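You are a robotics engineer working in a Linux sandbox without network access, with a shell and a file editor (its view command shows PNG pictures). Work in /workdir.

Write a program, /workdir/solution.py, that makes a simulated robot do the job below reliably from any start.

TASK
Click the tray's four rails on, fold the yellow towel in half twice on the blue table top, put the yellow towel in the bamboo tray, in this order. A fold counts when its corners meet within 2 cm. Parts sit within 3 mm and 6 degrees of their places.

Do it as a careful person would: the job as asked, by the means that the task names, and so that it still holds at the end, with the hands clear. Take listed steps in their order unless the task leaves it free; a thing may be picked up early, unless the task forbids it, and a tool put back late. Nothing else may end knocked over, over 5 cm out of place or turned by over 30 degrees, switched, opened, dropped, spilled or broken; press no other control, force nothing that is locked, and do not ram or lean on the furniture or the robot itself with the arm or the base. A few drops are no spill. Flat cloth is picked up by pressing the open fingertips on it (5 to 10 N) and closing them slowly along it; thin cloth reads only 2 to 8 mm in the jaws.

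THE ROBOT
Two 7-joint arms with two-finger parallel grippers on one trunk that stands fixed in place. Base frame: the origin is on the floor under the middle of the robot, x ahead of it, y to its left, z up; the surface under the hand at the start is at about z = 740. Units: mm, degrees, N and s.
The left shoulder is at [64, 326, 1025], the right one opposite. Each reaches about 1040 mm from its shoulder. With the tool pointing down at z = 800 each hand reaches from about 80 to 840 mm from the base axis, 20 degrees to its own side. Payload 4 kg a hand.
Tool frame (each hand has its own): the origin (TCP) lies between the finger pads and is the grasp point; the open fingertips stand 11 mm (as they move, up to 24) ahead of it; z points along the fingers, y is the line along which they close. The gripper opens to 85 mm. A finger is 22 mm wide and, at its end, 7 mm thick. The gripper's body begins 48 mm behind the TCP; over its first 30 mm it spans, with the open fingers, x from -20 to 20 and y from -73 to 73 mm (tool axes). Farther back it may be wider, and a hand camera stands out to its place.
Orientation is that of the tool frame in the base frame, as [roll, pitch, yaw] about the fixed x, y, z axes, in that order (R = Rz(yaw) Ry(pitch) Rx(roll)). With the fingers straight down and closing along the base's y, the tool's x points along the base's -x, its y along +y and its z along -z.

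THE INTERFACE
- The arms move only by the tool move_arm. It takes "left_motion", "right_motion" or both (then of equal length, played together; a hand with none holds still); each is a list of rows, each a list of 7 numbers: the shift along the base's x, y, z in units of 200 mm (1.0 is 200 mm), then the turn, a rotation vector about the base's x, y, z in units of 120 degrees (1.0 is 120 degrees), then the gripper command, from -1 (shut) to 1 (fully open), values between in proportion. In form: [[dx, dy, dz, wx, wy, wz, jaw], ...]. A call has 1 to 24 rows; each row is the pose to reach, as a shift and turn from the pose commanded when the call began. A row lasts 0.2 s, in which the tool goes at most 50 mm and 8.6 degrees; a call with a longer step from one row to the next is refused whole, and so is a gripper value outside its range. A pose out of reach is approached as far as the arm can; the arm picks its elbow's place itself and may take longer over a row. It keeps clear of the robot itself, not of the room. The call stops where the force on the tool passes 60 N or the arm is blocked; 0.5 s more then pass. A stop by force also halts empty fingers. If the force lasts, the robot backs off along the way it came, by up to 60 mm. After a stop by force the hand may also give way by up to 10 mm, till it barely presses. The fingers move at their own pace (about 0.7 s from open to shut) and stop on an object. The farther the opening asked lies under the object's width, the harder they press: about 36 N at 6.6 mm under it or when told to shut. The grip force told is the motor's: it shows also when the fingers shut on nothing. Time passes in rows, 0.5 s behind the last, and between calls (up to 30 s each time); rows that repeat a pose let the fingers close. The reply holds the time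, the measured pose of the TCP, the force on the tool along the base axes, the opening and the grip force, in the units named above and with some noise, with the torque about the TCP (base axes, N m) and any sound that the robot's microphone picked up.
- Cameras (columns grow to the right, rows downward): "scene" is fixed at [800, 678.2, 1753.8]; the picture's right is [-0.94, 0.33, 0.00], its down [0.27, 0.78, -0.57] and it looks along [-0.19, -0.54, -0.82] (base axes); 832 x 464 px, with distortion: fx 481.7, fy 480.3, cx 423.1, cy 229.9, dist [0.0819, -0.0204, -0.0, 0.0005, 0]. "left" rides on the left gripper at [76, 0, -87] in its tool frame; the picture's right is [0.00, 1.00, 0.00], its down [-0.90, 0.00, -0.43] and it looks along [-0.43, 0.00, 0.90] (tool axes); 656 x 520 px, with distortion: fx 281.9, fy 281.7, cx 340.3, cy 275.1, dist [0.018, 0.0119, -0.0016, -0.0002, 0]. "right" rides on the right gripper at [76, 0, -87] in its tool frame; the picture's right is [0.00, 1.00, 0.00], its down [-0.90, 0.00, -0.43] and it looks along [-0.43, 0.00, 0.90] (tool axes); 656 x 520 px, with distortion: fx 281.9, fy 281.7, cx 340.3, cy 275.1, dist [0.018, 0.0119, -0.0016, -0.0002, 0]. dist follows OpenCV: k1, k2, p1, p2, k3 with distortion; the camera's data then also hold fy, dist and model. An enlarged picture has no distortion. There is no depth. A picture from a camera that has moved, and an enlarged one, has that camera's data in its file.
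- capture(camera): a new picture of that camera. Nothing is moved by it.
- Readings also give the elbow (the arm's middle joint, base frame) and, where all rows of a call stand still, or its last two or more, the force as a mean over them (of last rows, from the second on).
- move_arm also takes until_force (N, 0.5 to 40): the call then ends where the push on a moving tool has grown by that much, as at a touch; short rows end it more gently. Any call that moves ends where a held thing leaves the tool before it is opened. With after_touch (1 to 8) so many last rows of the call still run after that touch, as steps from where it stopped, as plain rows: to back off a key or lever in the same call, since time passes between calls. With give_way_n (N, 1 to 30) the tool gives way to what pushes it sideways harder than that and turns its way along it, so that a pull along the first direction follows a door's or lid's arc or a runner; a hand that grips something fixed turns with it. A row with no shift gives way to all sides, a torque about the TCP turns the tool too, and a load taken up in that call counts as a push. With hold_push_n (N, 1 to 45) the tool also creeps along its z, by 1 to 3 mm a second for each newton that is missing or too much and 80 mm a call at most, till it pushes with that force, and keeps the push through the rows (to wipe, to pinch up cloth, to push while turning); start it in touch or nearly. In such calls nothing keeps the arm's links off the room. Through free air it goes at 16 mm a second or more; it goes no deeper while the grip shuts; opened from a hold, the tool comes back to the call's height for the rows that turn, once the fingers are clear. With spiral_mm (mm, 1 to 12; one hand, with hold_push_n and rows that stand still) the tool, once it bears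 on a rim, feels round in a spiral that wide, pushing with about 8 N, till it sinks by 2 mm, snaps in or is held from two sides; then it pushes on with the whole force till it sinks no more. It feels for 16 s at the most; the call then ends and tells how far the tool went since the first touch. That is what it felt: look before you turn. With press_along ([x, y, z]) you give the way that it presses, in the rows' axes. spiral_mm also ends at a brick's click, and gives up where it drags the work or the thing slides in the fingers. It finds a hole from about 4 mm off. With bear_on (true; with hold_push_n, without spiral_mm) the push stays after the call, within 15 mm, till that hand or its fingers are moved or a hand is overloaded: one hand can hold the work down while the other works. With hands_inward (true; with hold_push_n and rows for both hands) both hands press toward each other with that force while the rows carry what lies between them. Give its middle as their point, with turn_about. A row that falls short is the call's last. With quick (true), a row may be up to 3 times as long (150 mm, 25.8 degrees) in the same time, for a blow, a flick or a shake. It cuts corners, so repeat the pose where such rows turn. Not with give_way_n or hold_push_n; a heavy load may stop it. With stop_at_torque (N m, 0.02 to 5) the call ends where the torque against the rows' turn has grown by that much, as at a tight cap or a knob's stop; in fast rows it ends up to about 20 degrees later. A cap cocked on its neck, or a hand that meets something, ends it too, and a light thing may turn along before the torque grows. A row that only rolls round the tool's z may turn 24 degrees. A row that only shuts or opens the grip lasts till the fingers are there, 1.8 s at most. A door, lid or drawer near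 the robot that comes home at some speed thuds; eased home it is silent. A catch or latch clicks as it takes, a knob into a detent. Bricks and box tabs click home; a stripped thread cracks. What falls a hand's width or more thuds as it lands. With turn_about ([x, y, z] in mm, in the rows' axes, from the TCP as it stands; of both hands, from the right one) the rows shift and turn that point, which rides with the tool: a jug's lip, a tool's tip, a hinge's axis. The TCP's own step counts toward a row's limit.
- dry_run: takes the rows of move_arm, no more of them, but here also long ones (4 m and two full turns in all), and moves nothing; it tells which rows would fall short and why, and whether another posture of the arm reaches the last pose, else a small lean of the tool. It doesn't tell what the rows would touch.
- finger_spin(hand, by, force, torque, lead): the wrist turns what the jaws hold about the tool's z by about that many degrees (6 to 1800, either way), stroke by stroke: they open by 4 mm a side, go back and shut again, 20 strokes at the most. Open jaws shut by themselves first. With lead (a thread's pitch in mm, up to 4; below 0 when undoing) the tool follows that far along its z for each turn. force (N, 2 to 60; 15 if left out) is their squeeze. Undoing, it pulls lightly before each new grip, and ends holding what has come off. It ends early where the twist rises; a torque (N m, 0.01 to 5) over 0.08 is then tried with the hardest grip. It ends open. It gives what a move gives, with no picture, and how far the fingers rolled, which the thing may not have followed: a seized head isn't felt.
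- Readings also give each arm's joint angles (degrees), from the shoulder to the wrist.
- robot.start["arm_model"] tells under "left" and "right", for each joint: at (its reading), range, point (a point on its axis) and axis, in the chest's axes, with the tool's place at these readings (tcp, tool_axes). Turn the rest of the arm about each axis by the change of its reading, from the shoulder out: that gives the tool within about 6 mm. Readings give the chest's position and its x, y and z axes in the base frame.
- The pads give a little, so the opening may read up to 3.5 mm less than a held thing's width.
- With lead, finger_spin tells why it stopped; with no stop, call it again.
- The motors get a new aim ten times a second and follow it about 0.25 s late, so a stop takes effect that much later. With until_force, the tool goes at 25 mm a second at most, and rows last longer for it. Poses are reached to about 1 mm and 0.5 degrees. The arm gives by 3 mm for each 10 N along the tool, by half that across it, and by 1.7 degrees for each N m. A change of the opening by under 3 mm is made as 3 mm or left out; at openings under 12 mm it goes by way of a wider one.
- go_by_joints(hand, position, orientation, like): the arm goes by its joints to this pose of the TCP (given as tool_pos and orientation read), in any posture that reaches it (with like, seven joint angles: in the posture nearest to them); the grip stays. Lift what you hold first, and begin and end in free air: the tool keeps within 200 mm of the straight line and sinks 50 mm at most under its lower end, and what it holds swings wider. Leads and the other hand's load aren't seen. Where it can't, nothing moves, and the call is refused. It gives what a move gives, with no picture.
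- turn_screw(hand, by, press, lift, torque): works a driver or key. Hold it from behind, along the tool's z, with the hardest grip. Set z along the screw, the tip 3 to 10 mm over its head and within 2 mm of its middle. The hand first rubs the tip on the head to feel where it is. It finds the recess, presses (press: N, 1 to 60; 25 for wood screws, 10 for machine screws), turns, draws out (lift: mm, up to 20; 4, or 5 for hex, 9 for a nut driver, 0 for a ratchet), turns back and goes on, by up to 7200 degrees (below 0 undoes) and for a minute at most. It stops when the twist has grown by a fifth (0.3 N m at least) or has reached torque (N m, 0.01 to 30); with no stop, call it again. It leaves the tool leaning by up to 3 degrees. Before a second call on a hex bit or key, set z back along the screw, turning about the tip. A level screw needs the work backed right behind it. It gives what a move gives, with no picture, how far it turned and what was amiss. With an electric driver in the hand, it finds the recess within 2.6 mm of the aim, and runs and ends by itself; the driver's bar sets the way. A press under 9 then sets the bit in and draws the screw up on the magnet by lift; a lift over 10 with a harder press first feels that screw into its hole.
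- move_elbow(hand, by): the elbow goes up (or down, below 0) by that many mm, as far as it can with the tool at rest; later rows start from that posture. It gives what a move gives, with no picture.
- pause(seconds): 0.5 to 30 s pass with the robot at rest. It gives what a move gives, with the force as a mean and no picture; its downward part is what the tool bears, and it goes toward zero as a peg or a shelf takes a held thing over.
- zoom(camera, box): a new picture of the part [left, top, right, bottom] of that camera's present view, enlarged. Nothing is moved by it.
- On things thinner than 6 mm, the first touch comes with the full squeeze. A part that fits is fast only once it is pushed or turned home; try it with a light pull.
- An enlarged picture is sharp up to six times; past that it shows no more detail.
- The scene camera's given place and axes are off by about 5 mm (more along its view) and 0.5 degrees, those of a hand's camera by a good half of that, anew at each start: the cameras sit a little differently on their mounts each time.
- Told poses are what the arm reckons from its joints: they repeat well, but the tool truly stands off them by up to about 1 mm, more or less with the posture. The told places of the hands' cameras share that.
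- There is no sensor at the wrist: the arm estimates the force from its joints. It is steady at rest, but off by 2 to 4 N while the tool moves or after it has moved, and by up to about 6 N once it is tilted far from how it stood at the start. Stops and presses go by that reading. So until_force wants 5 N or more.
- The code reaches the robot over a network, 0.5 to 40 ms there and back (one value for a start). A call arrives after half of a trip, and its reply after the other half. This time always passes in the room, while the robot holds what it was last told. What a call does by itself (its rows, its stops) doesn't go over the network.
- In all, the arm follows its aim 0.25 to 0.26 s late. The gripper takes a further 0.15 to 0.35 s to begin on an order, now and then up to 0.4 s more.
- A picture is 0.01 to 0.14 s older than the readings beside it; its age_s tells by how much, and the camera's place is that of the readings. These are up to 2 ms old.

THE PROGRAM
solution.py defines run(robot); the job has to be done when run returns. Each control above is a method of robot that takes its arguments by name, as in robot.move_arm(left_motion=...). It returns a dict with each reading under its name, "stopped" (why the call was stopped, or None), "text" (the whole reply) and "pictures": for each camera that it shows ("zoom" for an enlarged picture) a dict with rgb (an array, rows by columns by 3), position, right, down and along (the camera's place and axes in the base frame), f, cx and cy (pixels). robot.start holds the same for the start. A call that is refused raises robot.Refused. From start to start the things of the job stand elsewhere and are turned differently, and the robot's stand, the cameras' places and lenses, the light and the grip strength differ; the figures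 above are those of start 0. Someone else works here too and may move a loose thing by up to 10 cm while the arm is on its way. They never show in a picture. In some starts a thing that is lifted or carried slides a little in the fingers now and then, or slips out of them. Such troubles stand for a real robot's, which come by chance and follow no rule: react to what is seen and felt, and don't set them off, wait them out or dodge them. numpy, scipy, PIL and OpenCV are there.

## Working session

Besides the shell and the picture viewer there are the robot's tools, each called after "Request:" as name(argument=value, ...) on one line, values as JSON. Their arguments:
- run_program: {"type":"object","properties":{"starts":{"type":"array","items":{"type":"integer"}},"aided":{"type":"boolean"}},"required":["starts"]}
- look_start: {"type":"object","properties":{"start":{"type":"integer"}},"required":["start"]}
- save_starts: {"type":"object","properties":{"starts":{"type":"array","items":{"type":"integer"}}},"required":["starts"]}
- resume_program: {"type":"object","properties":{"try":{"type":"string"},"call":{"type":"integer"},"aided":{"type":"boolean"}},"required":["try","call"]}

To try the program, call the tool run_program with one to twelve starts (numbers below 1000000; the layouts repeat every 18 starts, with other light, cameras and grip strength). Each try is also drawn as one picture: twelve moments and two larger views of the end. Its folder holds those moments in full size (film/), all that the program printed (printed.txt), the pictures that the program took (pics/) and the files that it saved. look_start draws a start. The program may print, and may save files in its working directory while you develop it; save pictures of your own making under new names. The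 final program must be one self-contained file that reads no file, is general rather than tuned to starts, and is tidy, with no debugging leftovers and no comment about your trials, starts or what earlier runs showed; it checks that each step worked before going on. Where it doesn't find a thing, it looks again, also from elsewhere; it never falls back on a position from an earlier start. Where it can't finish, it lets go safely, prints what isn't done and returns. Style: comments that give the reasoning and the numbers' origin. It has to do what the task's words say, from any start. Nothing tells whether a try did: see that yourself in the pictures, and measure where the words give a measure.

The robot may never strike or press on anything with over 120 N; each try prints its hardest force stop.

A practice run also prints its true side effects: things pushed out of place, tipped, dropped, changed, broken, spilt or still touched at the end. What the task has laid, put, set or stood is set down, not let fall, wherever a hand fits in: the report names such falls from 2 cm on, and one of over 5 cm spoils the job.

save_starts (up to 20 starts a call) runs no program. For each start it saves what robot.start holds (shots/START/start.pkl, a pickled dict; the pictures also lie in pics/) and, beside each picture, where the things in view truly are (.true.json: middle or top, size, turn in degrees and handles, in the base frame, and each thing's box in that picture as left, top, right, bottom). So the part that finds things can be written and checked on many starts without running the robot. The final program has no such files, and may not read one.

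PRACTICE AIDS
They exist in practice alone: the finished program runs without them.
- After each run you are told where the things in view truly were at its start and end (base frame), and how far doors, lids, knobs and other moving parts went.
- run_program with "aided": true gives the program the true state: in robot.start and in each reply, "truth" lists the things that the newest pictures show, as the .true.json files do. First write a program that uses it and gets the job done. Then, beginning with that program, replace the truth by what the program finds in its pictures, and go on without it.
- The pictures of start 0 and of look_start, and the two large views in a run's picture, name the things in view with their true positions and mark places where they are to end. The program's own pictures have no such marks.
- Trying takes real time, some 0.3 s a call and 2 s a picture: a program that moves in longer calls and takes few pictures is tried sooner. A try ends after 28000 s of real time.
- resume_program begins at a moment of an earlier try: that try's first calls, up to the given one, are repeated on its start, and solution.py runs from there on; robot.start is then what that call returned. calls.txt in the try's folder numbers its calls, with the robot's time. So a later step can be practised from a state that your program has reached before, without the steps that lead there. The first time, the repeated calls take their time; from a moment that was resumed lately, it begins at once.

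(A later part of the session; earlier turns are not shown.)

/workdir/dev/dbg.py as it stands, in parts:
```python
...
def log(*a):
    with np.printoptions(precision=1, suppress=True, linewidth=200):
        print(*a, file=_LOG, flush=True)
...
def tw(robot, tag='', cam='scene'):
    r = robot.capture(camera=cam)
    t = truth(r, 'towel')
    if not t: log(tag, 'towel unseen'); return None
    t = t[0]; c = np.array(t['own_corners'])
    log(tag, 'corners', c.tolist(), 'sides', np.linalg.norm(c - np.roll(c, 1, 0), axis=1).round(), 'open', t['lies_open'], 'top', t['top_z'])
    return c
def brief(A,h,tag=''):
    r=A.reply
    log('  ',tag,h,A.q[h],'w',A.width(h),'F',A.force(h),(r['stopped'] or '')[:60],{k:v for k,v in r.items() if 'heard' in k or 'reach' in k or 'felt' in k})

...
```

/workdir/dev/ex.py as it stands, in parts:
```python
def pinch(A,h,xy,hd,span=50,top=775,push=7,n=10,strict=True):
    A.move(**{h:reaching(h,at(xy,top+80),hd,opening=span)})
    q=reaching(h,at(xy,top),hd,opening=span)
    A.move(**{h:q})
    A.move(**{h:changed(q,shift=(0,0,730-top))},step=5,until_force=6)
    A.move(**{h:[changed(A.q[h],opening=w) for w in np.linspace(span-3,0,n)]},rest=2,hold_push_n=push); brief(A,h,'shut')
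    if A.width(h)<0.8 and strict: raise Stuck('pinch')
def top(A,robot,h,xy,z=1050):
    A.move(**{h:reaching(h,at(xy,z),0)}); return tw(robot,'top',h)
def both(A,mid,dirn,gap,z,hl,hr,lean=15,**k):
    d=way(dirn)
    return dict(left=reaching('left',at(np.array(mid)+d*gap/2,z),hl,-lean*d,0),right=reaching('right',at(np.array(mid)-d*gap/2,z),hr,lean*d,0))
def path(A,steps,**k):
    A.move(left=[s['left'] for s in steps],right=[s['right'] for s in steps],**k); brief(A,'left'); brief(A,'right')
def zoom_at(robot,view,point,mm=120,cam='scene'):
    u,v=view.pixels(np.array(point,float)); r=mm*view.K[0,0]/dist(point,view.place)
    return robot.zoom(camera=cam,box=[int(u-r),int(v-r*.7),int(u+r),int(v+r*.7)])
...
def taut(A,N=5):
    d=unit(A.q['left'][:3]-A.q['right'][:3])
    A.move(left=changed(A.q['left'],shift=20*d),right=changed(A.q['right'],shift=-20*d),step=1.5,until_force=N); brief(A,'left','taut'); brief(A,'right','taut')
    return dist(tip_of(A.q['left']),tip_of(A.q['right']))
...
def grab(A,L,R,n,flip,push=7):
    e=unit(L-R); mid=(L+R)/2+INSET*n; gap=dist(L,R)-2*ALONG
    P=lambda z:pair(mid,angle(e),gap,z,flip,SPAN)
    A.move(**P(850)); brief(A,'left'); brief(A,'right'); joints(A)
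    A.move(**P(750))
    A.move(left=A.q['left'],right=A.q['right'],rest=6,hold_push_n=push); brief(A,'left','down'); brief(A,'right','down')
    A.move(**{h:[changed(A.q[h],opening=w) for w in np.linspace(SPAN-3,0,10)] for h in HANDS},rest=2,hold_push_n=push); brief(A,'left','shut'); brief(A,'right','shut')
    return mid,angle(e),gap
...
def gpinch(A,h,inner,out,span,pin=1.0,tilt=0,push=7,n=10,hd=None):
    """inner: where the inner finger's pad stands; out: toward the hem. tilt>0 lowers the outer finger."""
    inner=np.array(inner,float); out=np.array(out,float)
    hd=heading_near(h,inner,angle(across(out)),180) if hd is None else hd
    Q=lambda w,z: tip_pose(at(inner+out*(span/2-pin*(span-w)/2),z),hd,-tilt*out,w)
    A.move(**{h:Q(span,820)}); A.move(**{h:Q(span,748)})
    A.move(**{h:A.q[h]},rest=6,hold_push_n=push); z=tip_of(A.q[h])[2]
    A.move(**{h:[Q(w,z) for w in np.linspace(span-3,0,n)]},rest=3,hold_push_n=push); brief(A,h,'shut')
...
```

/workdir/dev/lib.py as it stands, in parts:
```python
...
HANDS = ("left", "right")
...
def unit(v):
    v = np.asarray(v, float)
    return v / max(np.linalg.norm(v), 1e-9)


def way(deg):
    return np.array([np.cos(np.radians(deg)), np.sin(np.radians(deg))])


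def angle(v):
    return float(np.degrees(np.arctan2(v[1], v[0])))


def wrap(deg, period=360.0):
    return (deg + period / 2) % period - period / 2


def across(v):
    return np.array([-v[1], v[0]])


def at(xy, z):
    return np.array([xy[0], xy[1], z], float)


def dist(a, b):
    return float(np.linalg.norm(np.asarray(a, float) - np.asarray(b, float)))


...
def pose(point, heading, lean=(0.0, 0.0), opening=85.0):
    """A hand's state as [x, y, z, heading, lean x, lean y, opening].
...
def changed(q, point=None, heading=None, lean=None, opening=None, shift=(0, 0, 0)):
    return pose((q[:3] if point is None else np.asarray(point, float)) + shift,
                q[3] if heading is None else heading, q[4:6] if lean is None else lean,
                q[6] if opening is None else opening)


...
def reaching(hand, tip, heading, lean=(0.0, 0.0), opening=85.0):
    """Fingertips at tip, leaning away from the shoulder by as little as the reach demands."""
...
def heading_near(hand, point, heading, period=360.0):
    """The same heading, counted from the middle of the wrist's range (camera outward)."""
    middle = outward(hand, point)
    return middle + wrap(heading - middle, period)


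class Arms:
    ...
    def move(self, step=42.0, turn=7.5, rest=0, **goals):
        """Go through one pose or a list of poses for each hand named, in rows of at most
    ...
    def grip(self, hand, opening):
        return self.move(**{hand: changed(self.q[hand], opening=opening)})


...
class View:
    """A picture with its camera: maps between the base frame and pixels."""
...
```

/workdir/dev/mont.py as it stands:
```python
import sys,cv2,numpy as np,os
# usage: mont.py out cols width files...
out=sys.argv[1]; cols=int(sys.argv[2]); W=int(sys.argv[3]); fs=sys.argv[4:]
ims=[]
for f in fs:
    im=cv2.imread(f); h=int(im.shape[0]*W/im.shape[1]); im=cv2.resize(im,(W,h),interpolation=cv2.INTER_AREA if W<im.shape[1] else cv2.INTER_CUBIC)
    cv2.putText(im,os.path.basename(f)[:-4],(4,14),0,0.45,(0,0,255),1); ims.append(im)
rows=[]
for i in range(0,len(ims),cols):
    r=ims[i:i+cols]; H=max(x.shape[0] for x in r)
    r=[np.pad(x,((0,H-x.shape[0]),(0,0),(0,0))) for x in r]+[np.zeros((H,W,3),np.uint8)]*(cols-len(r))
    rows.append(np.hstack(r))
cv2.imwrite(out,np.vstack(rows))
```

View /workdir/pics/m.png

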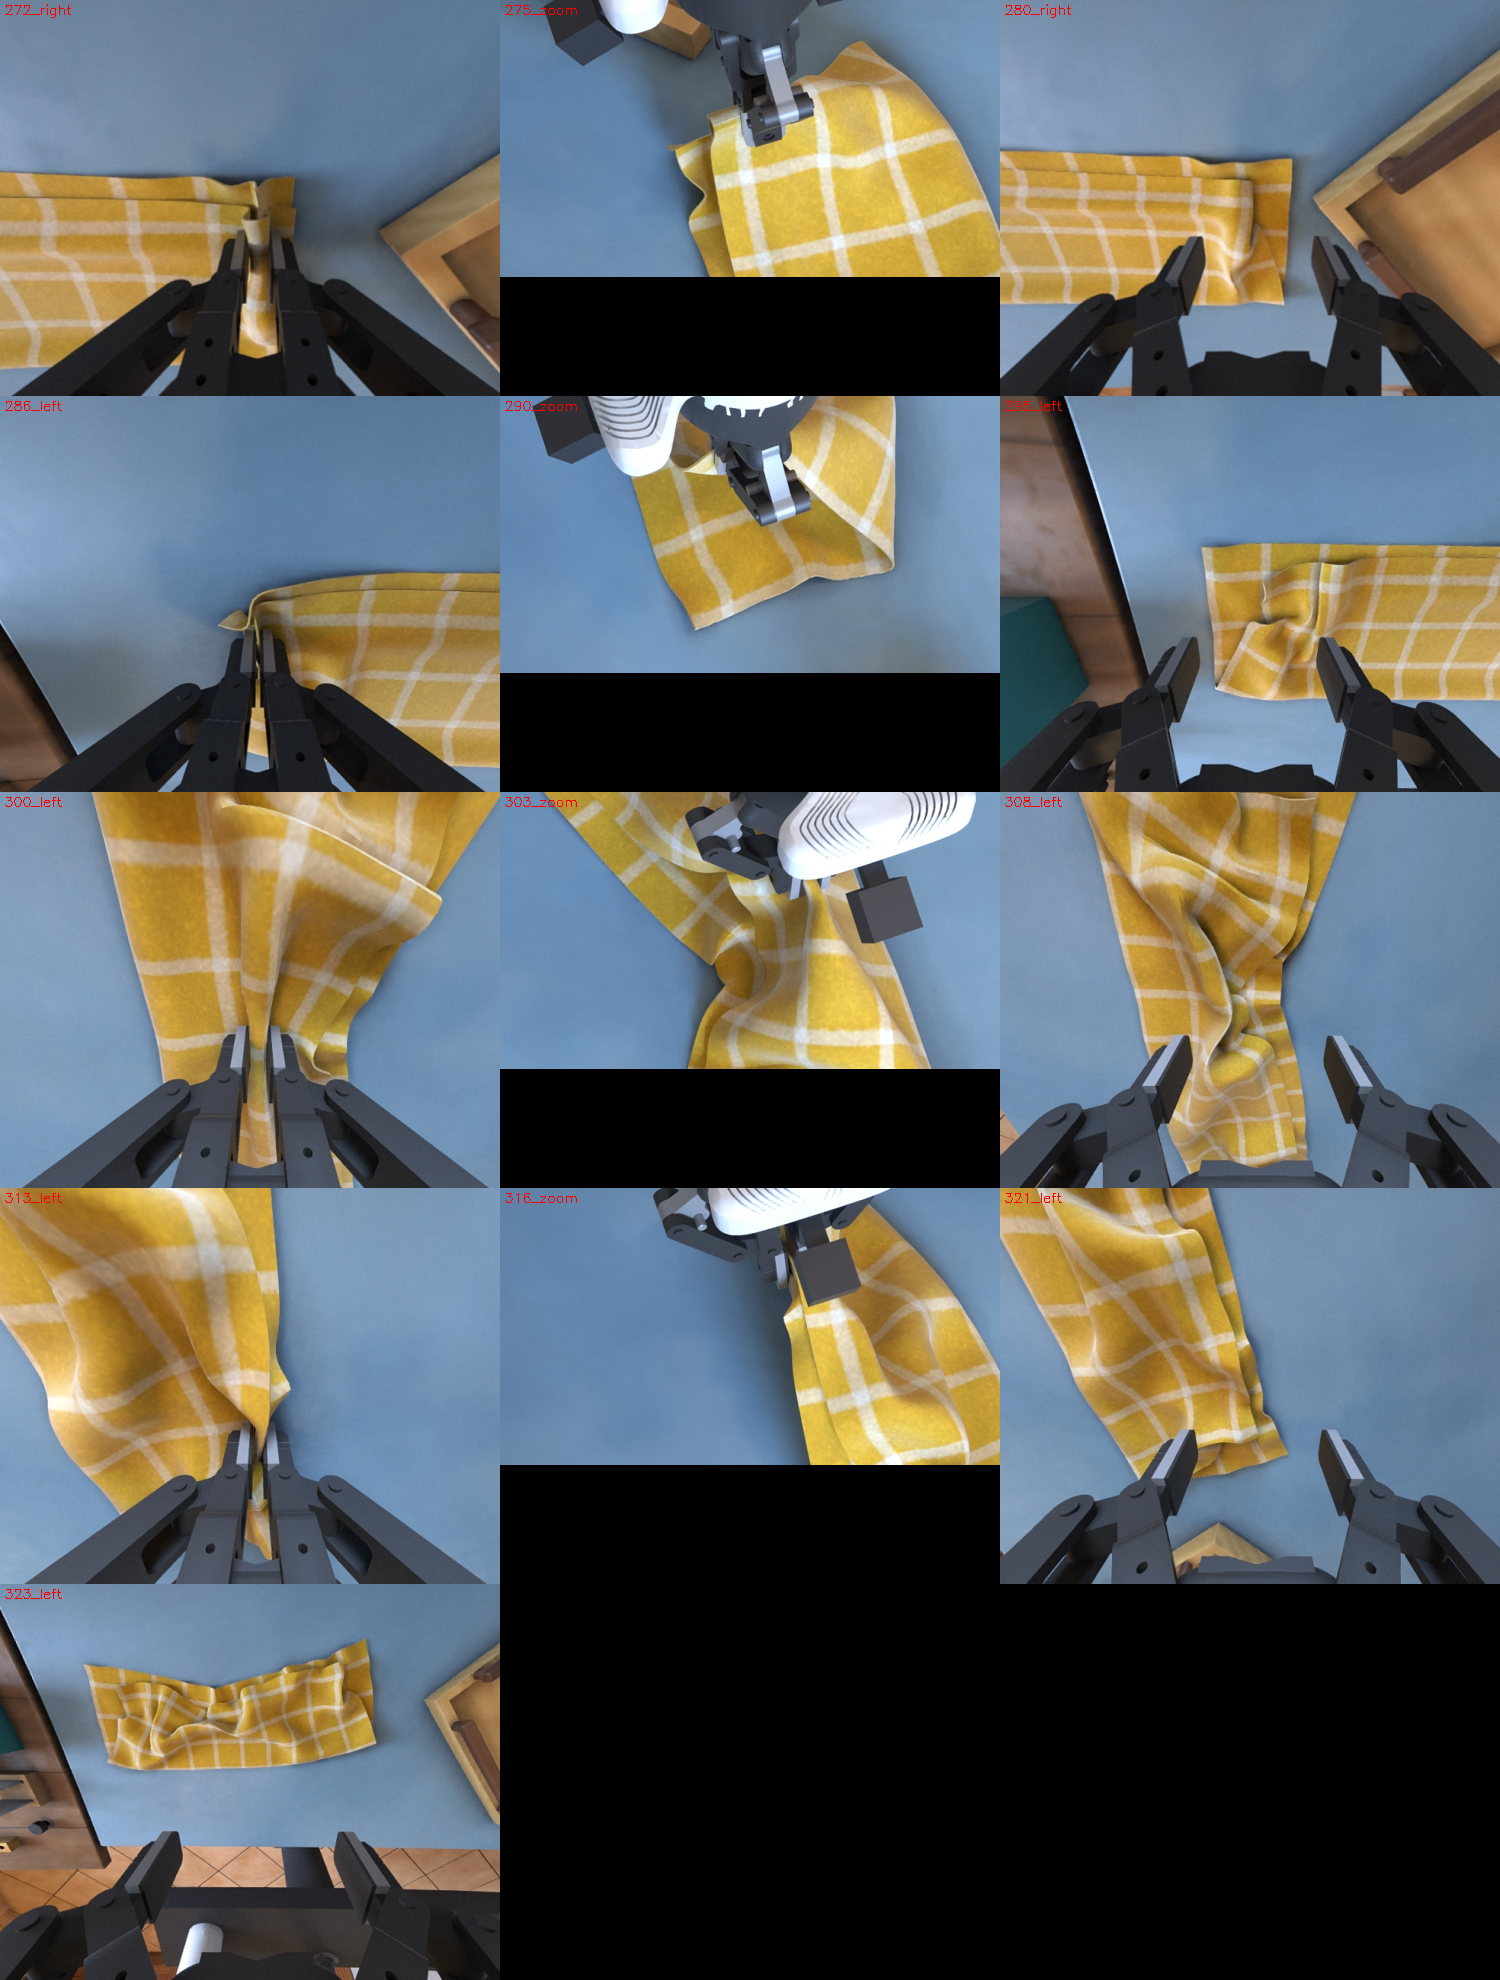

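```bash
cd /workdir; sed -n '116,160p' runs/013_start0/calls.txt | tr '\n' ';'
```

```text
116 189.8 s move_arm;117 189.8 s capture;118 191.9 s move_arm;119 195.8 s move_arm;120 196.9 s move_arm;121 199.7 s move_arm;122 203.2 s move_arm;123 208.5 s move_arm;124 208.5 s capture;125 212.8 s move_arm;126 216.0 s move_arm;127 218.5 s move_arm;128 218.5 s capture;129 222.2 s move_arm;130 223.1 s move_arm;131 225.8 s move_arm;132 235.3 s move_arm;133 235.3 s capture;134 239.1 s move_arm;135 239.2 s capture;136 242.7 s move_arm;137 246.0 s move_arm;138 246.1 s capture;139 247.4 s move_arm;140 248.5 s move_arm;141 251.9 s move_arm;142 251.9 s capture;143 255.8 s move_arm;144 256.9 s move_arm;145 259.5 s move_arm;146 267.8 s move_arm;147 267.8 s capture;148 272.1 s move_arm;149 272.1 s capture;150 276.2 s move_arm;151 279.3 s move_arm;152 279.4 s capture;153 281.2 s move_arm;154 283.1 s move_arm;155 286.4 s move_arm;156 289.5 s move_arm;157 289.6 s capture;
```

```bash
cd /workdir; cat >> dev/ex.py <<'E'
def pair(mid,dirn,gap,z,flip=dict(left=0,right=0),opening=0,lean=(0,0)):
    d=way(dirn); mid=np.array(mid,float); lean=np.array(lean,float)
    return dict(left=reaching('left',at(mid+d*gap/2,z),dirn+flip['left'],lean,opening),right=reaching('right',at(mid-d*gap/2,z),dirn+flip['right'],lean,opening))
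def cgrab(A,L,R,span,push=7):
    mid=(L+R)/2; gap=dist(L,R); dirn=angle(L-R)
    P=lambda z:pair(mid,dirn,gap,z,opening=span)
    A.move(**P(860)); A.move(**P(750))
    A.move(left=A.q['left'],right=A.q['right'],rest=6,hold_push_n=push)
    A.move(**{h:[changed(A.q[h],opening=w) for w in np.linspace(span-4,0,int(span/5))] for h in HANDS},rest=2,hold_push_n=push); brief(A,'left','shut'); brief(A,'right','shut')
    return mid,dirn,gap
def cfold(A,robot,S,L,R,span,D,xh,y):
    mid,dirn,gap=cgrab(A,L,R,span); tw(robot,'pinched'); robot.capture(camera='left')
    Lh=D/2-span/2
    P=lambda x,z,lean=0:pair([x,y],90,gap,z,lean=(lean,0))
    path(A,[pair(mid,dirn,gap,770+Lh)],step=20); tw(robot,'hang')
    path(A,[P(xh+15,760+Lh)],step=20); tw(robot,'hang2'); robot.capture(camera='left')
    path(A,[P(xh-Lh*.6,740+Lh*.4,20),P(xh-Lh-15,752,40)],step=15); tw(robot,'down'); robot.capture(camera='left')
    A.move(**{h:changed(A.q[h],opening=20) for h in HANDS})
    A.move(**{h:changed(A.q[h],shift=(-50,0,30)) for h in HANDS},step=15)
    A.move(**{h:changed(A.q[h],shift=(0,0,100)) for h in HANDS})
    A.move(right=pose([450,-280,1020],0))
    return top(A,robot,'left',[xh-D/4-20,y],950)
E
cat > dev/e14.py <<'E'
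def run(robot):
    A = Arms(robot); A.q['right'][3]=97; A.q['left'][3]=85; A.q['right'][6]=0
    r=robot.capture(camera='scene'); S=View(r['pictures']['scene'])
    A.grip('left',45); A.move(left=changed(A.q['left'],shift=(0,0,100)))
    c=top(A,robot,'left',[560,170],1000)
    e=unit((c[1]-c[2])[:2]); n=across(e)*np.sign(across(e)@(c[3]-c[2])[:2]); g=c[2,:2]+25*e+29*n
    hl=heading_near('left',g,angle(-e),180); pinch(A,'left',g,hl,50)
    hl2=hl+wrap(90-angle(-e)); hr=97; gap=240; y=140
    path(A,[both(A,[540,50],40,gap,900,hl,hr,0),both(A,[480,y],90,gap,1200,hl2,hr,0)],step=25); tw(robot,'edge')
    gap=taut(A)-2; log(gap)
    path(A,[both(A,[400,y],90,gap,1170,hl2,hr,0),both(A,[830,y],90,gap,755,hl2,hr,0)],step=20); tw(robot,'laid')
    A.move(**{h:changed(A.q[h],opening=40) for h in HANDS})
    A.move(**{h:changed(A.q[h],shift=(0,0,120)) for h in HANDS})
    A.move(right=pose([450,-280,1020],0))
    c=top(A,robot,'left',[620,y],1070)
    e=unit((c[3]-c[0])[:2]); n=-across(e)
    cfold(A,robot,S,c[3,:2]-22*e+229*n,c[0,:2]+22*e+229*n,50,458,660,100)
E
cat dev/lib.py dev/tray.py dev/dbg.py dev/ex.py dev/e14.py > solution.py
```

```text
(no output)
```

Request:
resume_program(try="013_start0", call=138, aided=true)

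```text
start 0: the program crashed; ended at 320 s after 34 calls; force stops 0; side effects: glass towel is still touched; picture: runs/019_start0/film.png
truly, at the start (base frame, mm): bamboo tray middle [610.0, -247.0, 758.0], turned 133.0 degrees; long tray rail middle [459.0, 405.0, 747.0], turned 127.0 degrees; long tray rail middle [460.0, 184.0, 747.0], turned -9.0 degrees; short tray rail middle [704.0, 421.0, 747.0], turned 152.0 degrees; short tray rail middle [584.0, 247.0, 747.0], turned -49.0 degrees; yellow towel middle [619.0, 59.0, 760.0], its own corners [[558.0, 159.0, 741.0], [555.0, 16.0, 741.0], [733.0, -3.0, 741.0], [679.0, 187.0, 741.0]], 22% lying open; blue table top top [670.0, 35.0, 740.0], turned 90.0 degrees; bamboo tray top [610.0, -247.0, 748.0], turned -47.0 degrees; cutlery divider middle [475.0, 610.0, 795.0], turned -90.0 degrees; cutlery divider middle [511.0, 610.0, 795.0], turned -90.0 degrees; divider packing middle [493.0, 610.0, 752.0], turned -90.0 degrees; drain bung middle [413.0, 610.0, 751.0], turned -90.0 degrees
truly, at the end (base frame, mm): bamboo tray middle [611.0, -247.0, 758.0], turned 133.0 degrees; long tray rail middle [684.0, -324.0, 789.0], turned 133.0 degrees; long tray rail middle [539.0, -169.0, 779.0], turned 133.0 degrees; short tray rail middle [506.0, -344.0, 780.0], turned -47.0 degrees; short tray rail middle [716.0, -149.0, 779.0], turned -47.0 degrees; yellow towel middle [579.0, 9.0, 754.0], its own corners [[649.0, -87.0, 741.0], [594.0, -80.0, 741.0], [653.0, 64.0, 749.0], [592.0, 206.0, 747.0]], 28% lying open; blue table top top [670.0, 35.0, 740.0], turned 90.0 degrees; bamboo tray top [611.0, -247.0, 748.0], turned -47.0 degrees; cutlery divider middle [475.0, 610.0, 795.0],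 turned -90.0 degrees; divider packing middle [493.0, 610.0, 752.0], turned -90.0 degrees; drain bung middle [413.0, 610.0, 751.0], turned -90.0 degrees; cutlery divider middle [511.0, 610.0, 795.0], turned -90.0 degrees; cutlery holder middle [608.0, 610.0, 784.0], turned -90.0 degrees
Traceback (most recent call last):
  File "solution.py", line 526, in run
    cfold(A,robot,S,c[3,:2]-22*e+229*n,c[0,:2]+22*e+229*n,50,458,660,100)
    ~~~~~^^^^^^^^^^^^^^^^^^^^^^^^^^^^^^^^^^^^^^^^^^^^^^^^^^^^^^^^^^^^^^^^
  File "solution.py", line 504, in cfold
    path(A,[P(xh-Lh*.6,740+Lh*.4,20),P(xh-Lh-15,752,40)],step=15); tw(robot,'down'); robot.capture(camera='left')
    ~~~~^^^^^^^^^^^^^^^^^^^^^^^^^^^^^^^^^^^^^^^^^^^^^^^^^^^^^^^^^
  File "solution.py", line 413, in path
    A.move(left=[s['left'] for s in steps],right=[s['right'] for s in steps],**k); brief(A,'left'); brief(A,'right')
    ~~~~~~^^^^^^^^^^^^^^^^^^^^^^^^^^^^^^^^^^^^^^^^^^^^^^^^^^^^^^^^^^^^^^^^^^^^^^^
  File "solution.py", line 395, in _m
    if STRICT: raise Stuck('reach')
               ^^^^^^^^^^^^^^^^^^^^
<run_path>.Stuck: reach
```

```bash
cd /workdir; R=$(ls -d runs/* | tail -1); cat $R/log.txt; python3 dev/mont.py pics/m.png 4 450 $(ls $R/pics/*.png | tail -n +3)
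```

```text
top corners [[648.0, 265.0, 741.0], [411.0, -61.0, 758.0], [665.0, 76.0, 741.0], [431.0, 418.0, 768.0]] sides [267. 403. 289. 415.] open 0.57 top 777.0
   shut left [630.7  89.2 766.   28.2   0.4   0.1   0. ] w 3.2 F [-1.   2.3  7.4]  {}
    left [ 478.   260.6 1223.7   90.2    4.3   -0.8    0. ] w 2.9 F [-1.3  0.1 -1.6]  {}
    right [ 477.5   17.4 1223.6   97.1    7.5    6.6    0. ] w 2.5 F [-0.2  1.3 -1. ]  {}
edge corners [[543.0, -8.0, 839.0], [471.0, -1.0, 1203.0], [495.0, 284.0, 1191.0], [457.0, 255.0, 799.0]] sides [280. 371. 286. 395.] open 0.11 top 1217.0
   taut left [ 477.9  267.5 1224.    90.     4.2   -0.9    0. ] w 2.9 F [ 0.8 -1.7 -1.9] stopped in row 8 (left hand): the force on the tool changed  {}
   taut right [ 477.1   11.7 1223.4   97.5    7.4    7.1    0. ] w 2.5 F [ 0.8  3.3 -0.8] stopped in row 8 (left hand): the force on the tool changed  {}
250.44888631656448
    left [824.2 265.8 779.4  89.9  12.   -0.9   0. ] w 2.9 F [-1.1 -2.4  1.3]  {}
    right [821.   10.7 777.1  97.   21.9   9.8   0. ] w 2.5 F [-0.4  0.9 -0.4]  {}
laid corners [[525.0, -18.0, 741.0], [820.0, -8.0, 755.0], [839.0, 286.0, 744.0], [433.0, 257.0, 760.0]] sides [291. 296. 295. 407.] open 0.84 top 772.0
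top corners [[525.0, -18.0, 741.0], [852.0, -22.0, 741.0], [873.0, 284.0, 741.0], [433.0, 257.0, 760.0]] sides [291. 327. 307. 441.] open 0.91 top 776.0
   shut left [658.5 310.  763.8 108.4  -0.   -0.    0. ] w 0.0 F [-0.1  0.9  7.2]  {}
   shut right [736.9  76.  766.1 108.2  12.5   7.3   0. ] w 2.2 F [ 2.3 -0.9  6.7]  {}
pinched corners [[541.0, -24.0, 741.0], [859.0, -17.0, 741.0], [875.0, 278.0, 741.0], [442.0, 245.0, 760.0]] sides [287. 318. 295. 435.] open 0.87 top 766.0
    left [655.6 308.2 991.4 108.4  -0.3   0.1   0. ] w 0.0 F [-1.1 -0.8  1. ]  {}
    right [724.9  69.  985.7 108.9  19.9  12.3   0. ] w 2.2 F [0.1 1.1 0.8]  {}
hang corners [[668.0, -74.0, 741.0], [744.0, 5.0, 827.0], [692.0, 105.0, 741.0], [566.0, 211.0, 759.0]] sides [303. 139. 142. 166.] open 0.33 top 975.0
    left [675.2 223.4 988.6  90.1   0.3   0.1   0. ] w 0.0 F [-0.4  0.7 -1.3]  {}
    right [671.4 -23.9 988.1  90.1   5.5   2.4   0. ] w 2.2 F [-0.3  1.  -2.7]  {}
hang2 corners [[649.0, -87.0, 741.0], [657.0, -85.0, 824.0], [660.0, 63.0, 745.0], [591.0, 198.0, 760.0]] sides [291.  83. 168. 152.] open 0.19 top 977.0
REACH ['left_joint angles: [24.9, 37.6, -1.9, 144.8, -26.9, -37.4, -89.6]', 'left hand out of reach, approached as far as the arm can: row 9 (row 9: joint 4 at its end (1 is at the shoulder); short by 6.0 mm and 1.0 degrees)', 'right_joint angles: [85.2, 48.6, 42.9, 122.3, 21.3, -2.2, 9.2]']
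```

View /workdir/pics/m.png

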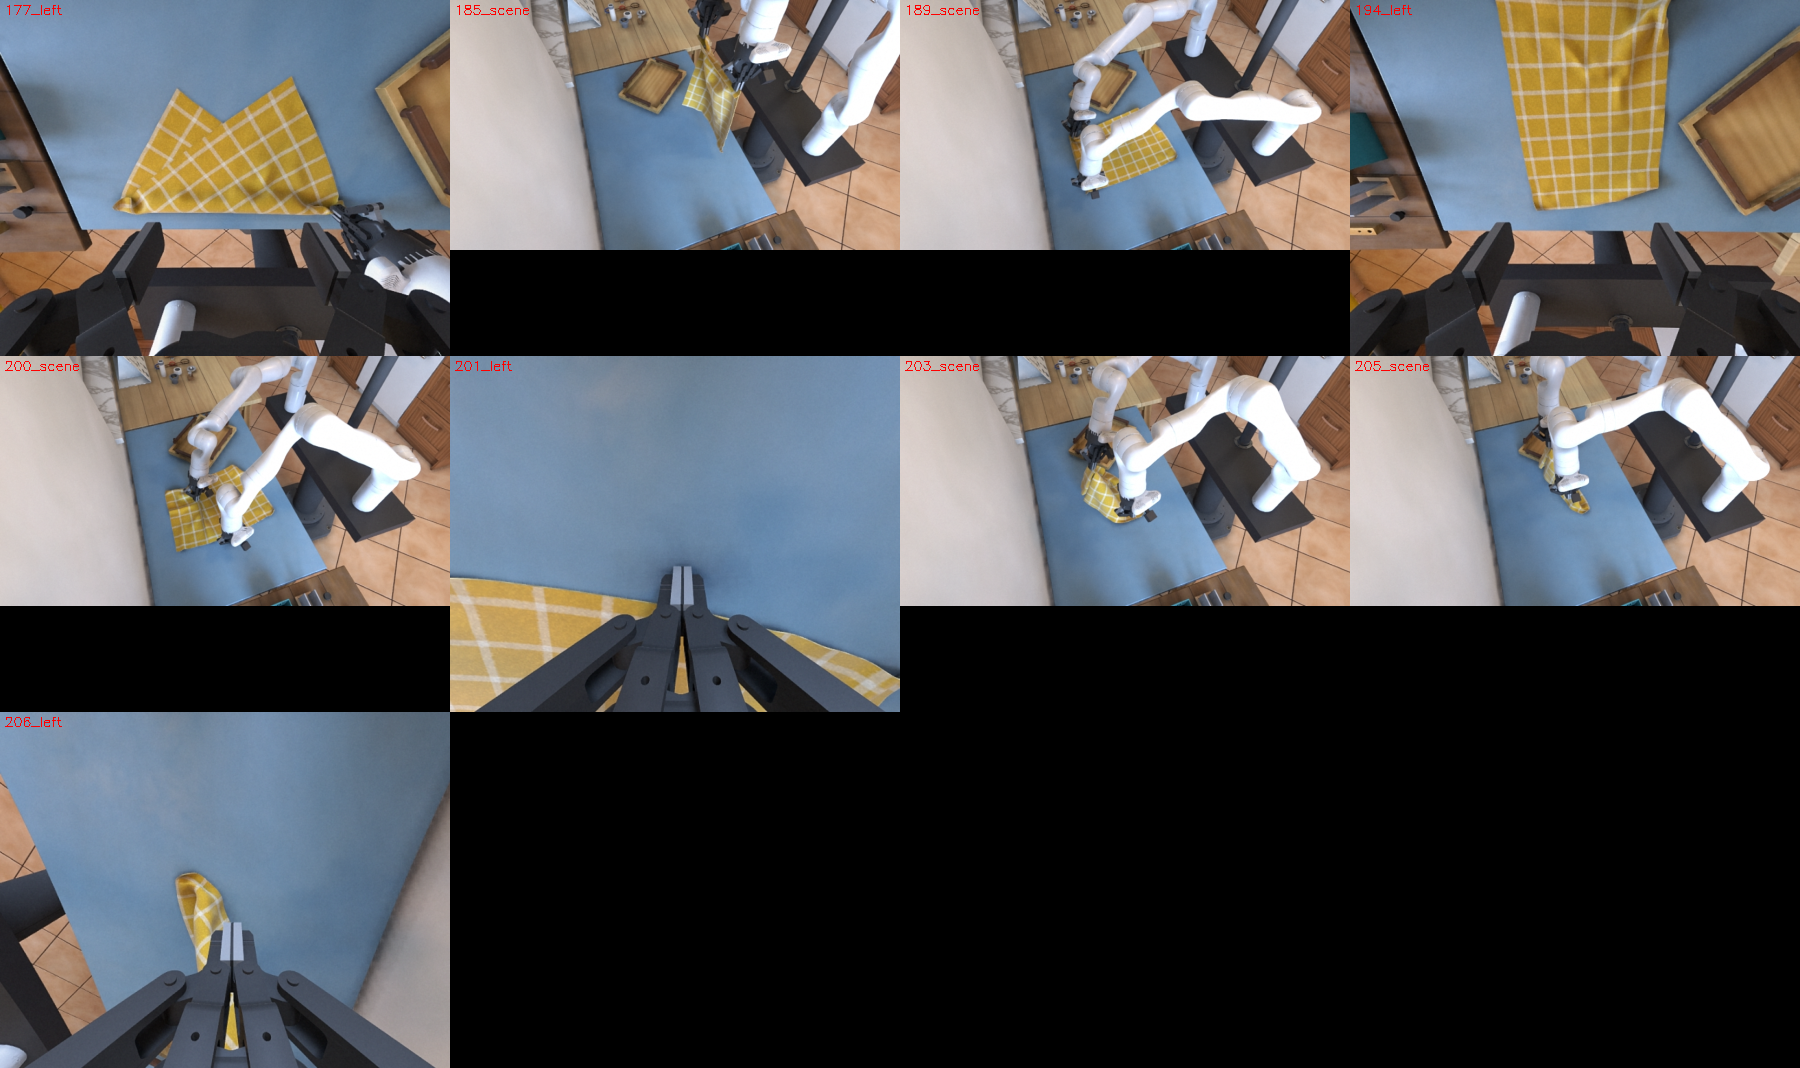

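```bash
cd /workdir; cat > dev/e15.py <<'E'
def run(robot):
    A = Arms(robot); A.q['right'][3]=0; A.q['left'][3]=0; flip=dict(left=0,right=0)
    r=robot.capture(camera='scene'); S=View(r['pictures']['scene'])
    c=tw(robot,'start'); L,R=c[2,:2],c[1,:2]+[10,0]; n=across(unit(L-R)); y=130
    mid,dirn,gap=grab(A,L,R,n,flip)
    P=lambda x,z:pair([x,y],90,gap,z,flip)
    path(A,[pair(mid+n*100,dirn,gap,900,flip),pair([540,y],(dirn+90)/2,gap,1140,flip),P(480,1190)],step=25)
    gap=taut(A)-2
    path(A,[P(390,1160),P(810,755)],step=20); tw(robot,'laid')
    A.move(**{h:changed(A.q[h],opening=40) for h in HANDS})
    A.move(**{h:changed(A.q[h],shift=(0,0,120)) for h in HANDS})
    A.move(right=pose([450,-280,1020],0))
    c=top(A,robot,'left',[660,y],1070)
    e=unit((c[3]-c[0])[:2]); n=-across(e)
    cfold(A,robot,S,c[3,:2]-22*e+229*n,c[0,:2]+22*e+229*n,50,458,760,100)
E
sed -i 's/752,40)\]/752,35)]/' dev/ex.py
cat dev/lib.py dev/tray.py dev/dbg.py dev/ex.py dev/e15.py > solution.py
```

```text
(no output)
```

Request:
resume_program(try="014_start0", call=185, aided=true)

```text
start 0: the program ran to its end; ended at 419 s after 38 calls; force stops 0; side effects: none; picture: runs/020_start0/film.png
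truly, at the start (base frame, mm): bamboo tray middle [610.0, -247.0, 758.0], turned 133.0 degrees; long tray rail middle [459.0, 405.0, 747.0], turned 127.0 degrees; long tray rail middle [460.0, 184.0, 747.0], turned -9.0 degrees; short tray rail middle [704.0, 421.0, 747.0], turned 152.0 degrees; short tray rail middle [584.0, 247.0, 747.0], turned -49.0 degrees; yellow towel middle [619.0, 59.0, 760.0], its own corners [[558.0, 159.0, 741.0], [555.0, 16.0, 741.0], [733.0, -3.0, 741.0], [679.0, 187.0, 741.0]], 22% lying open; blue table top top [670.0, 35.0, 740.0], turned 90.0 degrees; bamboo tray top [610.0, -247.0, 748.0], turned -47.0 degrees; cutlery divider middle [475.0, 610.0, 795.0], turned -90.0 degrees; cutlery divider middle [511.0, 610.0, 795.0], turned -90.0 degrees; divider packing middle [493.0, 610.0, 752.0], turned -90.0 degrees; drain bung middle [413.0, 610.0, 751.0], turned -90.0 degrees
truly, at the end (base frame, mm): bamboo tray middle [611.0, -247.0, 758.0], turned 133.0 degrees; long tray rail middle [684.0, -324.0, 789.0], turned 133.0 degrees; long tray rail middle [539.0, -169.0, 779.0], turned 133.0 degrees; short tray rail middle [506.0, -344.0, 780.0], turned -47.0 degrees; short tray rail middle [716.0, -149.0, 779.0], turned -47.0 degrees; yellow towel middle [637.0, 114.0, 742.0], its own corners [[745.0, -50.0, 749.0], [753.0, -28.0, 741.0], [729.0, 286.0, 741.0], [722.0, 233.0, 741.0]], 51% lying open; blue table top top [670.0, 35.0, 740.0], turned 90.0 degrees; bamboo tray top [611.0, -247.0, 748.0], turned -47.0 degrees
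```

```bash
cd /workdir; R=$(ls -d runs/* | tail -1); cat $R/log.txt; python3 dev/mont.py pics/m.png 4 450 $(ls $R/pics/*.png | tail -n +4)
```

```text
start corners [[366.0, 413.0, 741.0], [378.0, -21.0, 741.0], [651.0, -45.0, 741.0], [662.0, 402.0, 757.0]] sides [297. 434. 274. 447.] open 0.9 top 760.0
    left [631.7 -13.2 873.1  -5.2   0.2   0.2  50. ] w 50.0 F [-2.2  0.   0. ]  {}
    right [412.3   6.8 873.3  -5.4  -0.3  -0.2  50. ] w 50.4 F [-1.3 -0.8  0. ]  {}
    joints [ 31.  58.   0.  43.   0.  78. -26.] [ 40.  35.  -6.  92.   4.  53. -52.]
   down left [632.1 -15.5 762.3  -5.2   0.3  -0.2  50. ] w 50.4 F [-1.   0.9  6.2]  {}
   down right [412.9   5.3 762.2  -5.    0.2  -0.1  50. ] w 50.8 F [-1.2 -2.1  8.1]  {}
   shut left [633.5 -14.9 765.8  -5.1   0.3  -0.3   0. ] w 4.3 F [-1.8  1.4  7.3]  {}
   shut right [414.1   5.4 765.5  -5.    0.3   0.1   0. ] w 4.3 F [ 0.2 -1.8  6.2]  {}
    left [ 479.5  240.5 1214.1   90.3    2.1   -0.3    0. ] w 2.5 F [-1.  -0.2 -0.9]  {}
    right [ 477.2   17.3 1213.5   90.     5.8    5.     0. ] w 2.5 F [-0.7 -1.7 -1.1]  {}
   taut left [ 479.6  244.6 1214.    89.8    2.1   -0.6    0. ] w 2.5 F [-1.5 -2.   0.2] stopped in row 6 (right hand): the force on the tool changed {}
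   taut right [ 477.1   13.6 1212.1   89.9    5.7    5.1    0. ] w 2.5 F [-0.8  2.3 -1. ] stopped in row 6 (right hand): the force on the tool changed {}
    left [805.5 243.6 778.6  90.   10.2  -1.    0. ] w 2.5 F [0.  0.3 0.8]  {}
    right [802.   12.5 777.2  90.2  19.9   9.3   0. ] w 2.5 F [-1.9  0.8 -0.9]  {}
laid corners [[404.0, -51.0, 741.0], [829.0, -11.0, 741.0], [821.0, 266.0, 741.0], [413.0, 253.0, 757.0]] sides [305. 427. 277. 409.] open 0.92 top 770.0
top corners [[404.0, -51.0, 741.0], [845.0, -14.0, 741.0], [856.0, 263.0, 741.0], [413.0, 253.0, 757.0]] sides [305. 443. 277. 443.] open 0.98 top 757.0
   shut left [642.5 223.5 765.6  88.2   0.7   0.2   0. ] w 2.5 F [-0.3  2.   7.4]  {}
   shut right [633.8 -35.1 765.5  88.5   0.4   0.2   0. ] w 2.9 F [-2.6  1.5  7. ]  {}
pinched corners [[426.0, -50.0, 741.0], [835.0, -17.0, 741.0], [836.0, 270.0, 741.0], [442.0, 257.0, 757.0]] sides [308. 410. 287. 395.] open 0.88 top 759.0
    left [639.9 225.1 993.9  88.3  -0.6  -0.3   0. ] w 2.5 F [-2.3 -0.2 -1.8]  {}
    right [632.6 -36.1 993.5  88.1  -0.6  -0.3   0. ] w 2.9 F [ 0.3  0.8 -0.7]  {}
hang corners [[636.0, -53.0, 759.0], [634.0, -21.0, 761.0], [634.0, 282.0, 789.0], [619.0, 250.0, 768.0]] sides [304.  32. 304.  41.] open 0.07 top 986.0
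    left [769.9 230.5 987.2  90.1  11.7  -1.6   0. ] w 2.5 F [ 0.3 -1.  -0.6]  {}
    right [767.8 -33.5 986.5  90.   18.6   7.8   0. ] w 2.9 F [-1.1 -1.2  0. ]  {}
hang2 corners [[797.0, -44.0, 754.0], [790.0, -16.0, 757.0], [771.0, 286.0, 781.0], [763.0, 253.0, 760.0]] sides [299.  29. 304.  40.] open 0.07 top 982.0
    left [526.2 230.1 772.2  90.3  35.2   0.2   0. ] w 2.5 F [2.1 1.9 0.9]  {}
    right [527.3 -30.7 772.3  89.9  35.    0.2   0. ] w 2.9 F [-1.5  0.5  0.2]  {}
down corners [[745.0, -50.0, 749.0], [753.0, -28.0, 741.0], [728.0, 287.0, 741.0], [722.0, 233.0, 741.0]] sides [284.  25. 316.  54.] open 0.5 top 770.0
top corners [[745.0, -50.0, 749.0], [753.0, -28.0, 741.0], [729.0, 286.0, 741.0], [722.0, 233.0, 741.0]] sides [284.  25. 315.  53.] open 0.51 top 760.0
```

View /workdir/pics/m.png

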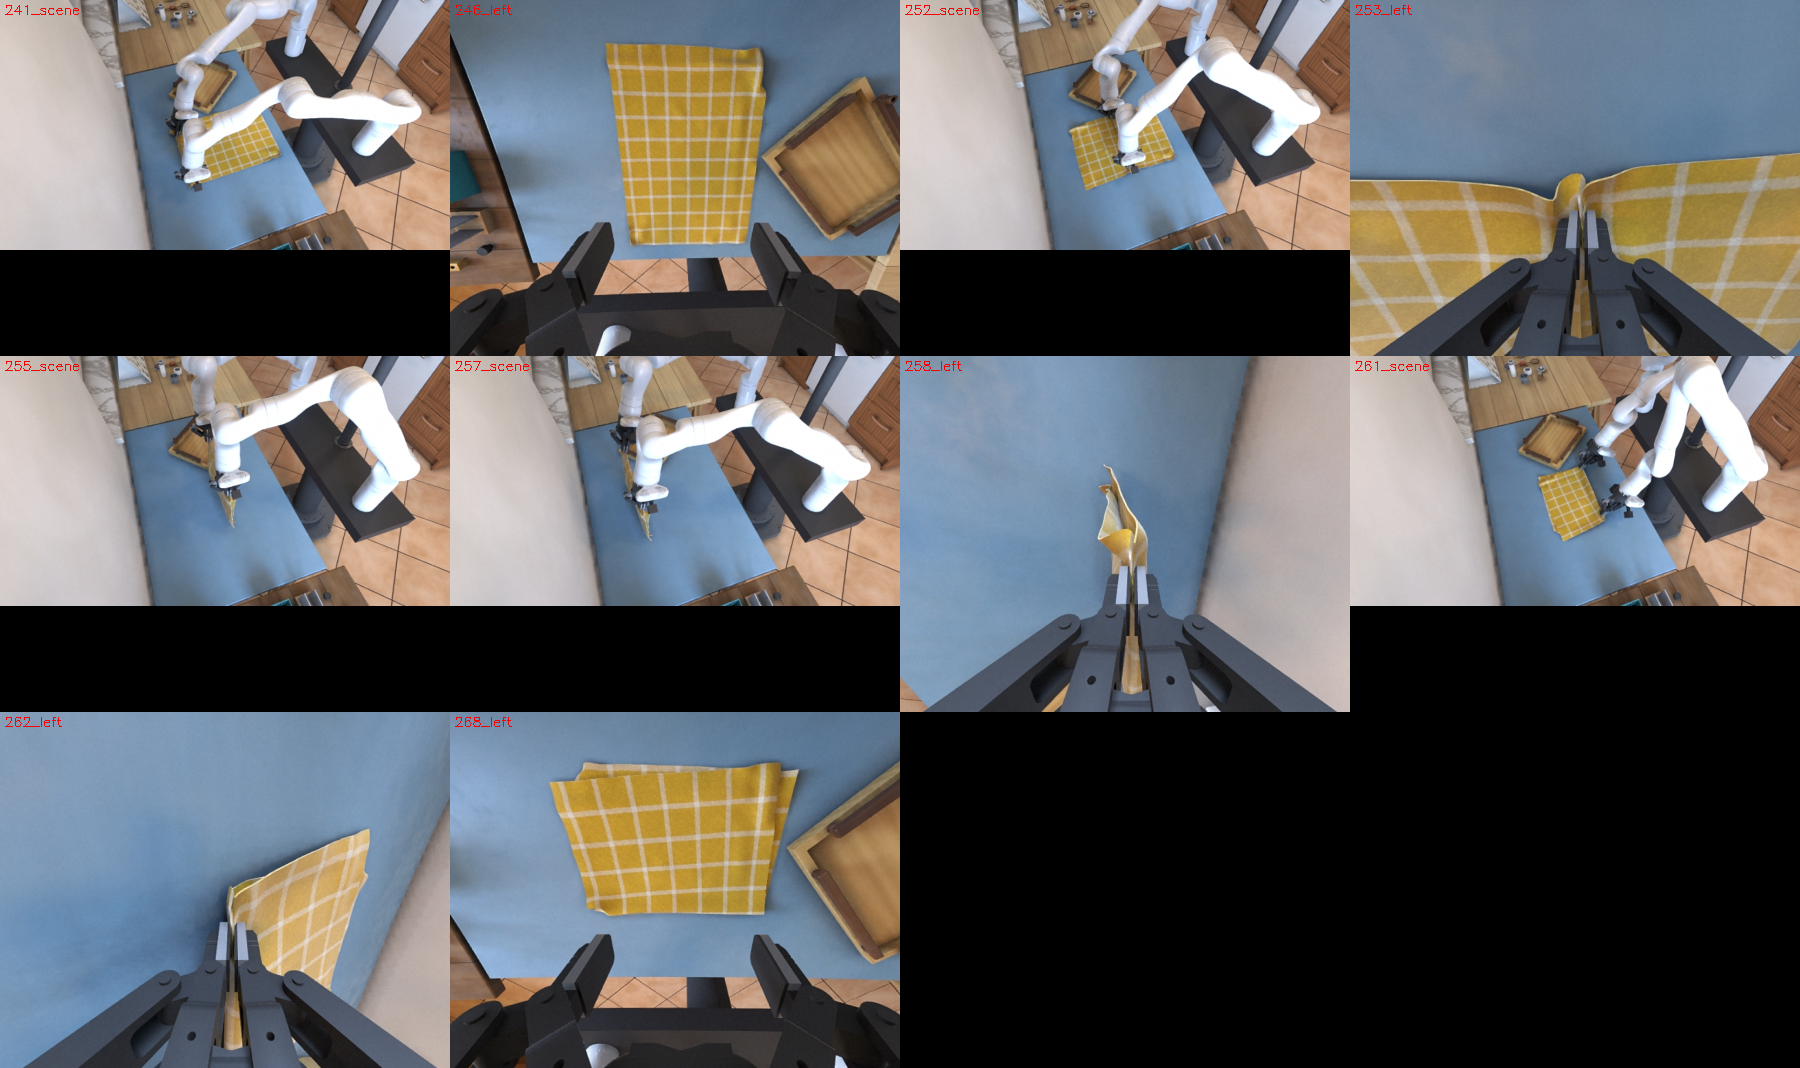

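```bash
cd /workdir; tail -1 runs/020_start0/calls.txt; cat > dev/e16.py <<'E'
def run(robot):
    A = Arms(robot); A.q['right'][3]=0; A.q['left'][3]=0
    r=robot.capture(camera='scene'); S=View(r['pictures']['scene'])
    c=cfold(A,robot,S,np.array([708,112.]),np.array([546,108.]),80,312,720,90)
    A.move(left=pose([450,400,1020],0))
    h='right'; xc=720-156+8
    gpinch(A,h,[xc+52,90],[-1,0],72,pin=0,tilt=3,hd=90); tw(robot,'pinched',h)
    A.move(right=reaching(h,[xc+60,90,930],90,opening=0),step=15); brief(A,h); c=tw(robot,'hang'); zoom_at(robot,S,[xc+60,90,860],170); robot.capture(camera=h)
    T=np.array([611,-247.]); d=way(133)
    Q=lambda s,z,l=0: reaching(h,at(T+s*d,z),43,l*d,opening=0)
    A.move(right=Q(70,960),step=25); tw(robot,'over')
    A.move(right=[Q(75,748+135),Q(-60,765,15)],step=15); tw(robot,'in'); robot.capture(camera=h)
    A.grip(h,40); A.move(right=changed(A.q[h],shift=(0,0,100)))
    c=top(A,robot,h,T,950)
E
cat dev/lib.py dev/tray.py dev/dbg.py dev/ex.py dev/e16.py > solution.py
```

```text
223 419.4 s capture
```

Request:
resume_program(try="020_start0", call=223, aided=true)

```text
start 0: the program ran to its end; ended at 491 s after 40 calls; force stops 0; side effects: none; picture: runs/021_start0/film.png
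truly, at the start (base frame, mm): bamboo tray middle [610.0, -247.0, 758.0], turned 133.0 degrees; long tray rail middle [459.0, 405.0, 747.0], turned 127.0 degrees; long tray rail middle [460.0, 184.0, 747.0], turned -9.0 degrees; short tray rail middle [704.0, 421.0, 747.0], turned 152.0 degrees; short tray rail middle [584.0, 247.0, 747.0], turned -49.0 degrees; yellow towel middle [619.0, 59.0, 760.0], its own corners [[558.0, 159.0, 741.0], [555.0, 16.0, 741.0], [733.0, -3.0, 741.0], [679.0, 187.0, 741.0]], 22% lying open; blue table top top [670.0, 35.0, 740.0], turned 90.0 degrees; bamboo tray top [610.0, -247.0, 748.0], turned -47.0 degrees; cutlery divider middle [475.0, 610.0, 795.0], turned -90.0 degrees; cutlery divider middle [511.0, 610.0, 795.0], turned -90.0 degrees; divider packing middle [493.0, 610.0, 752.0], turned -90.0 degrees; drain bung middle [413.0, 610.0, 751.0], turned -90.0 degrees
truly, at the end (base frame, mm): bamboo tray middle [611.0, -247.0, 758.0], turned 133.0 degrees; long tray rail middle [696.0, -339.0, 753.0], turned -45.0 degrees; long tray rail middle [539.0, -169.0, 779.0], turned 133.0 degrees; short tray rail middle [506.0, -344.0, 780.0], turned -47.0 degrees; short tray rail middle [716.0, -149.0, 779.0], turned -47.0 degrees; yellow towel middle [629.0, -270.0, 763.0], its own corners [[646.0, -175.0, 749.0], [674.0, -204.0, 750.0], [635.0, -149.0, 749.0], [649.0, -174.0, 749.0]], 20% lying open; blue table top top [670.0, 35.0, 740.0], turned 90.0 degrees; bamboo tray top [611.0, -247.0, 748.0], turned -47.0 degrees; cutlery divider middle [475.0, 610.0, 795.0], turned -90.0 degrees; cutlery divider middle [511.0, 610.0, 795.0], turned -90.0 degrees; drain bung middle [413.0, 610.0, 751.0], turned -90.0 degrees; divider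 packing middle [493.0, 610.0, 752.0], turned -90.0 degrees; cutlery holder middle [608.0, 610.0, 784.0], turned -90.0 degrees
```

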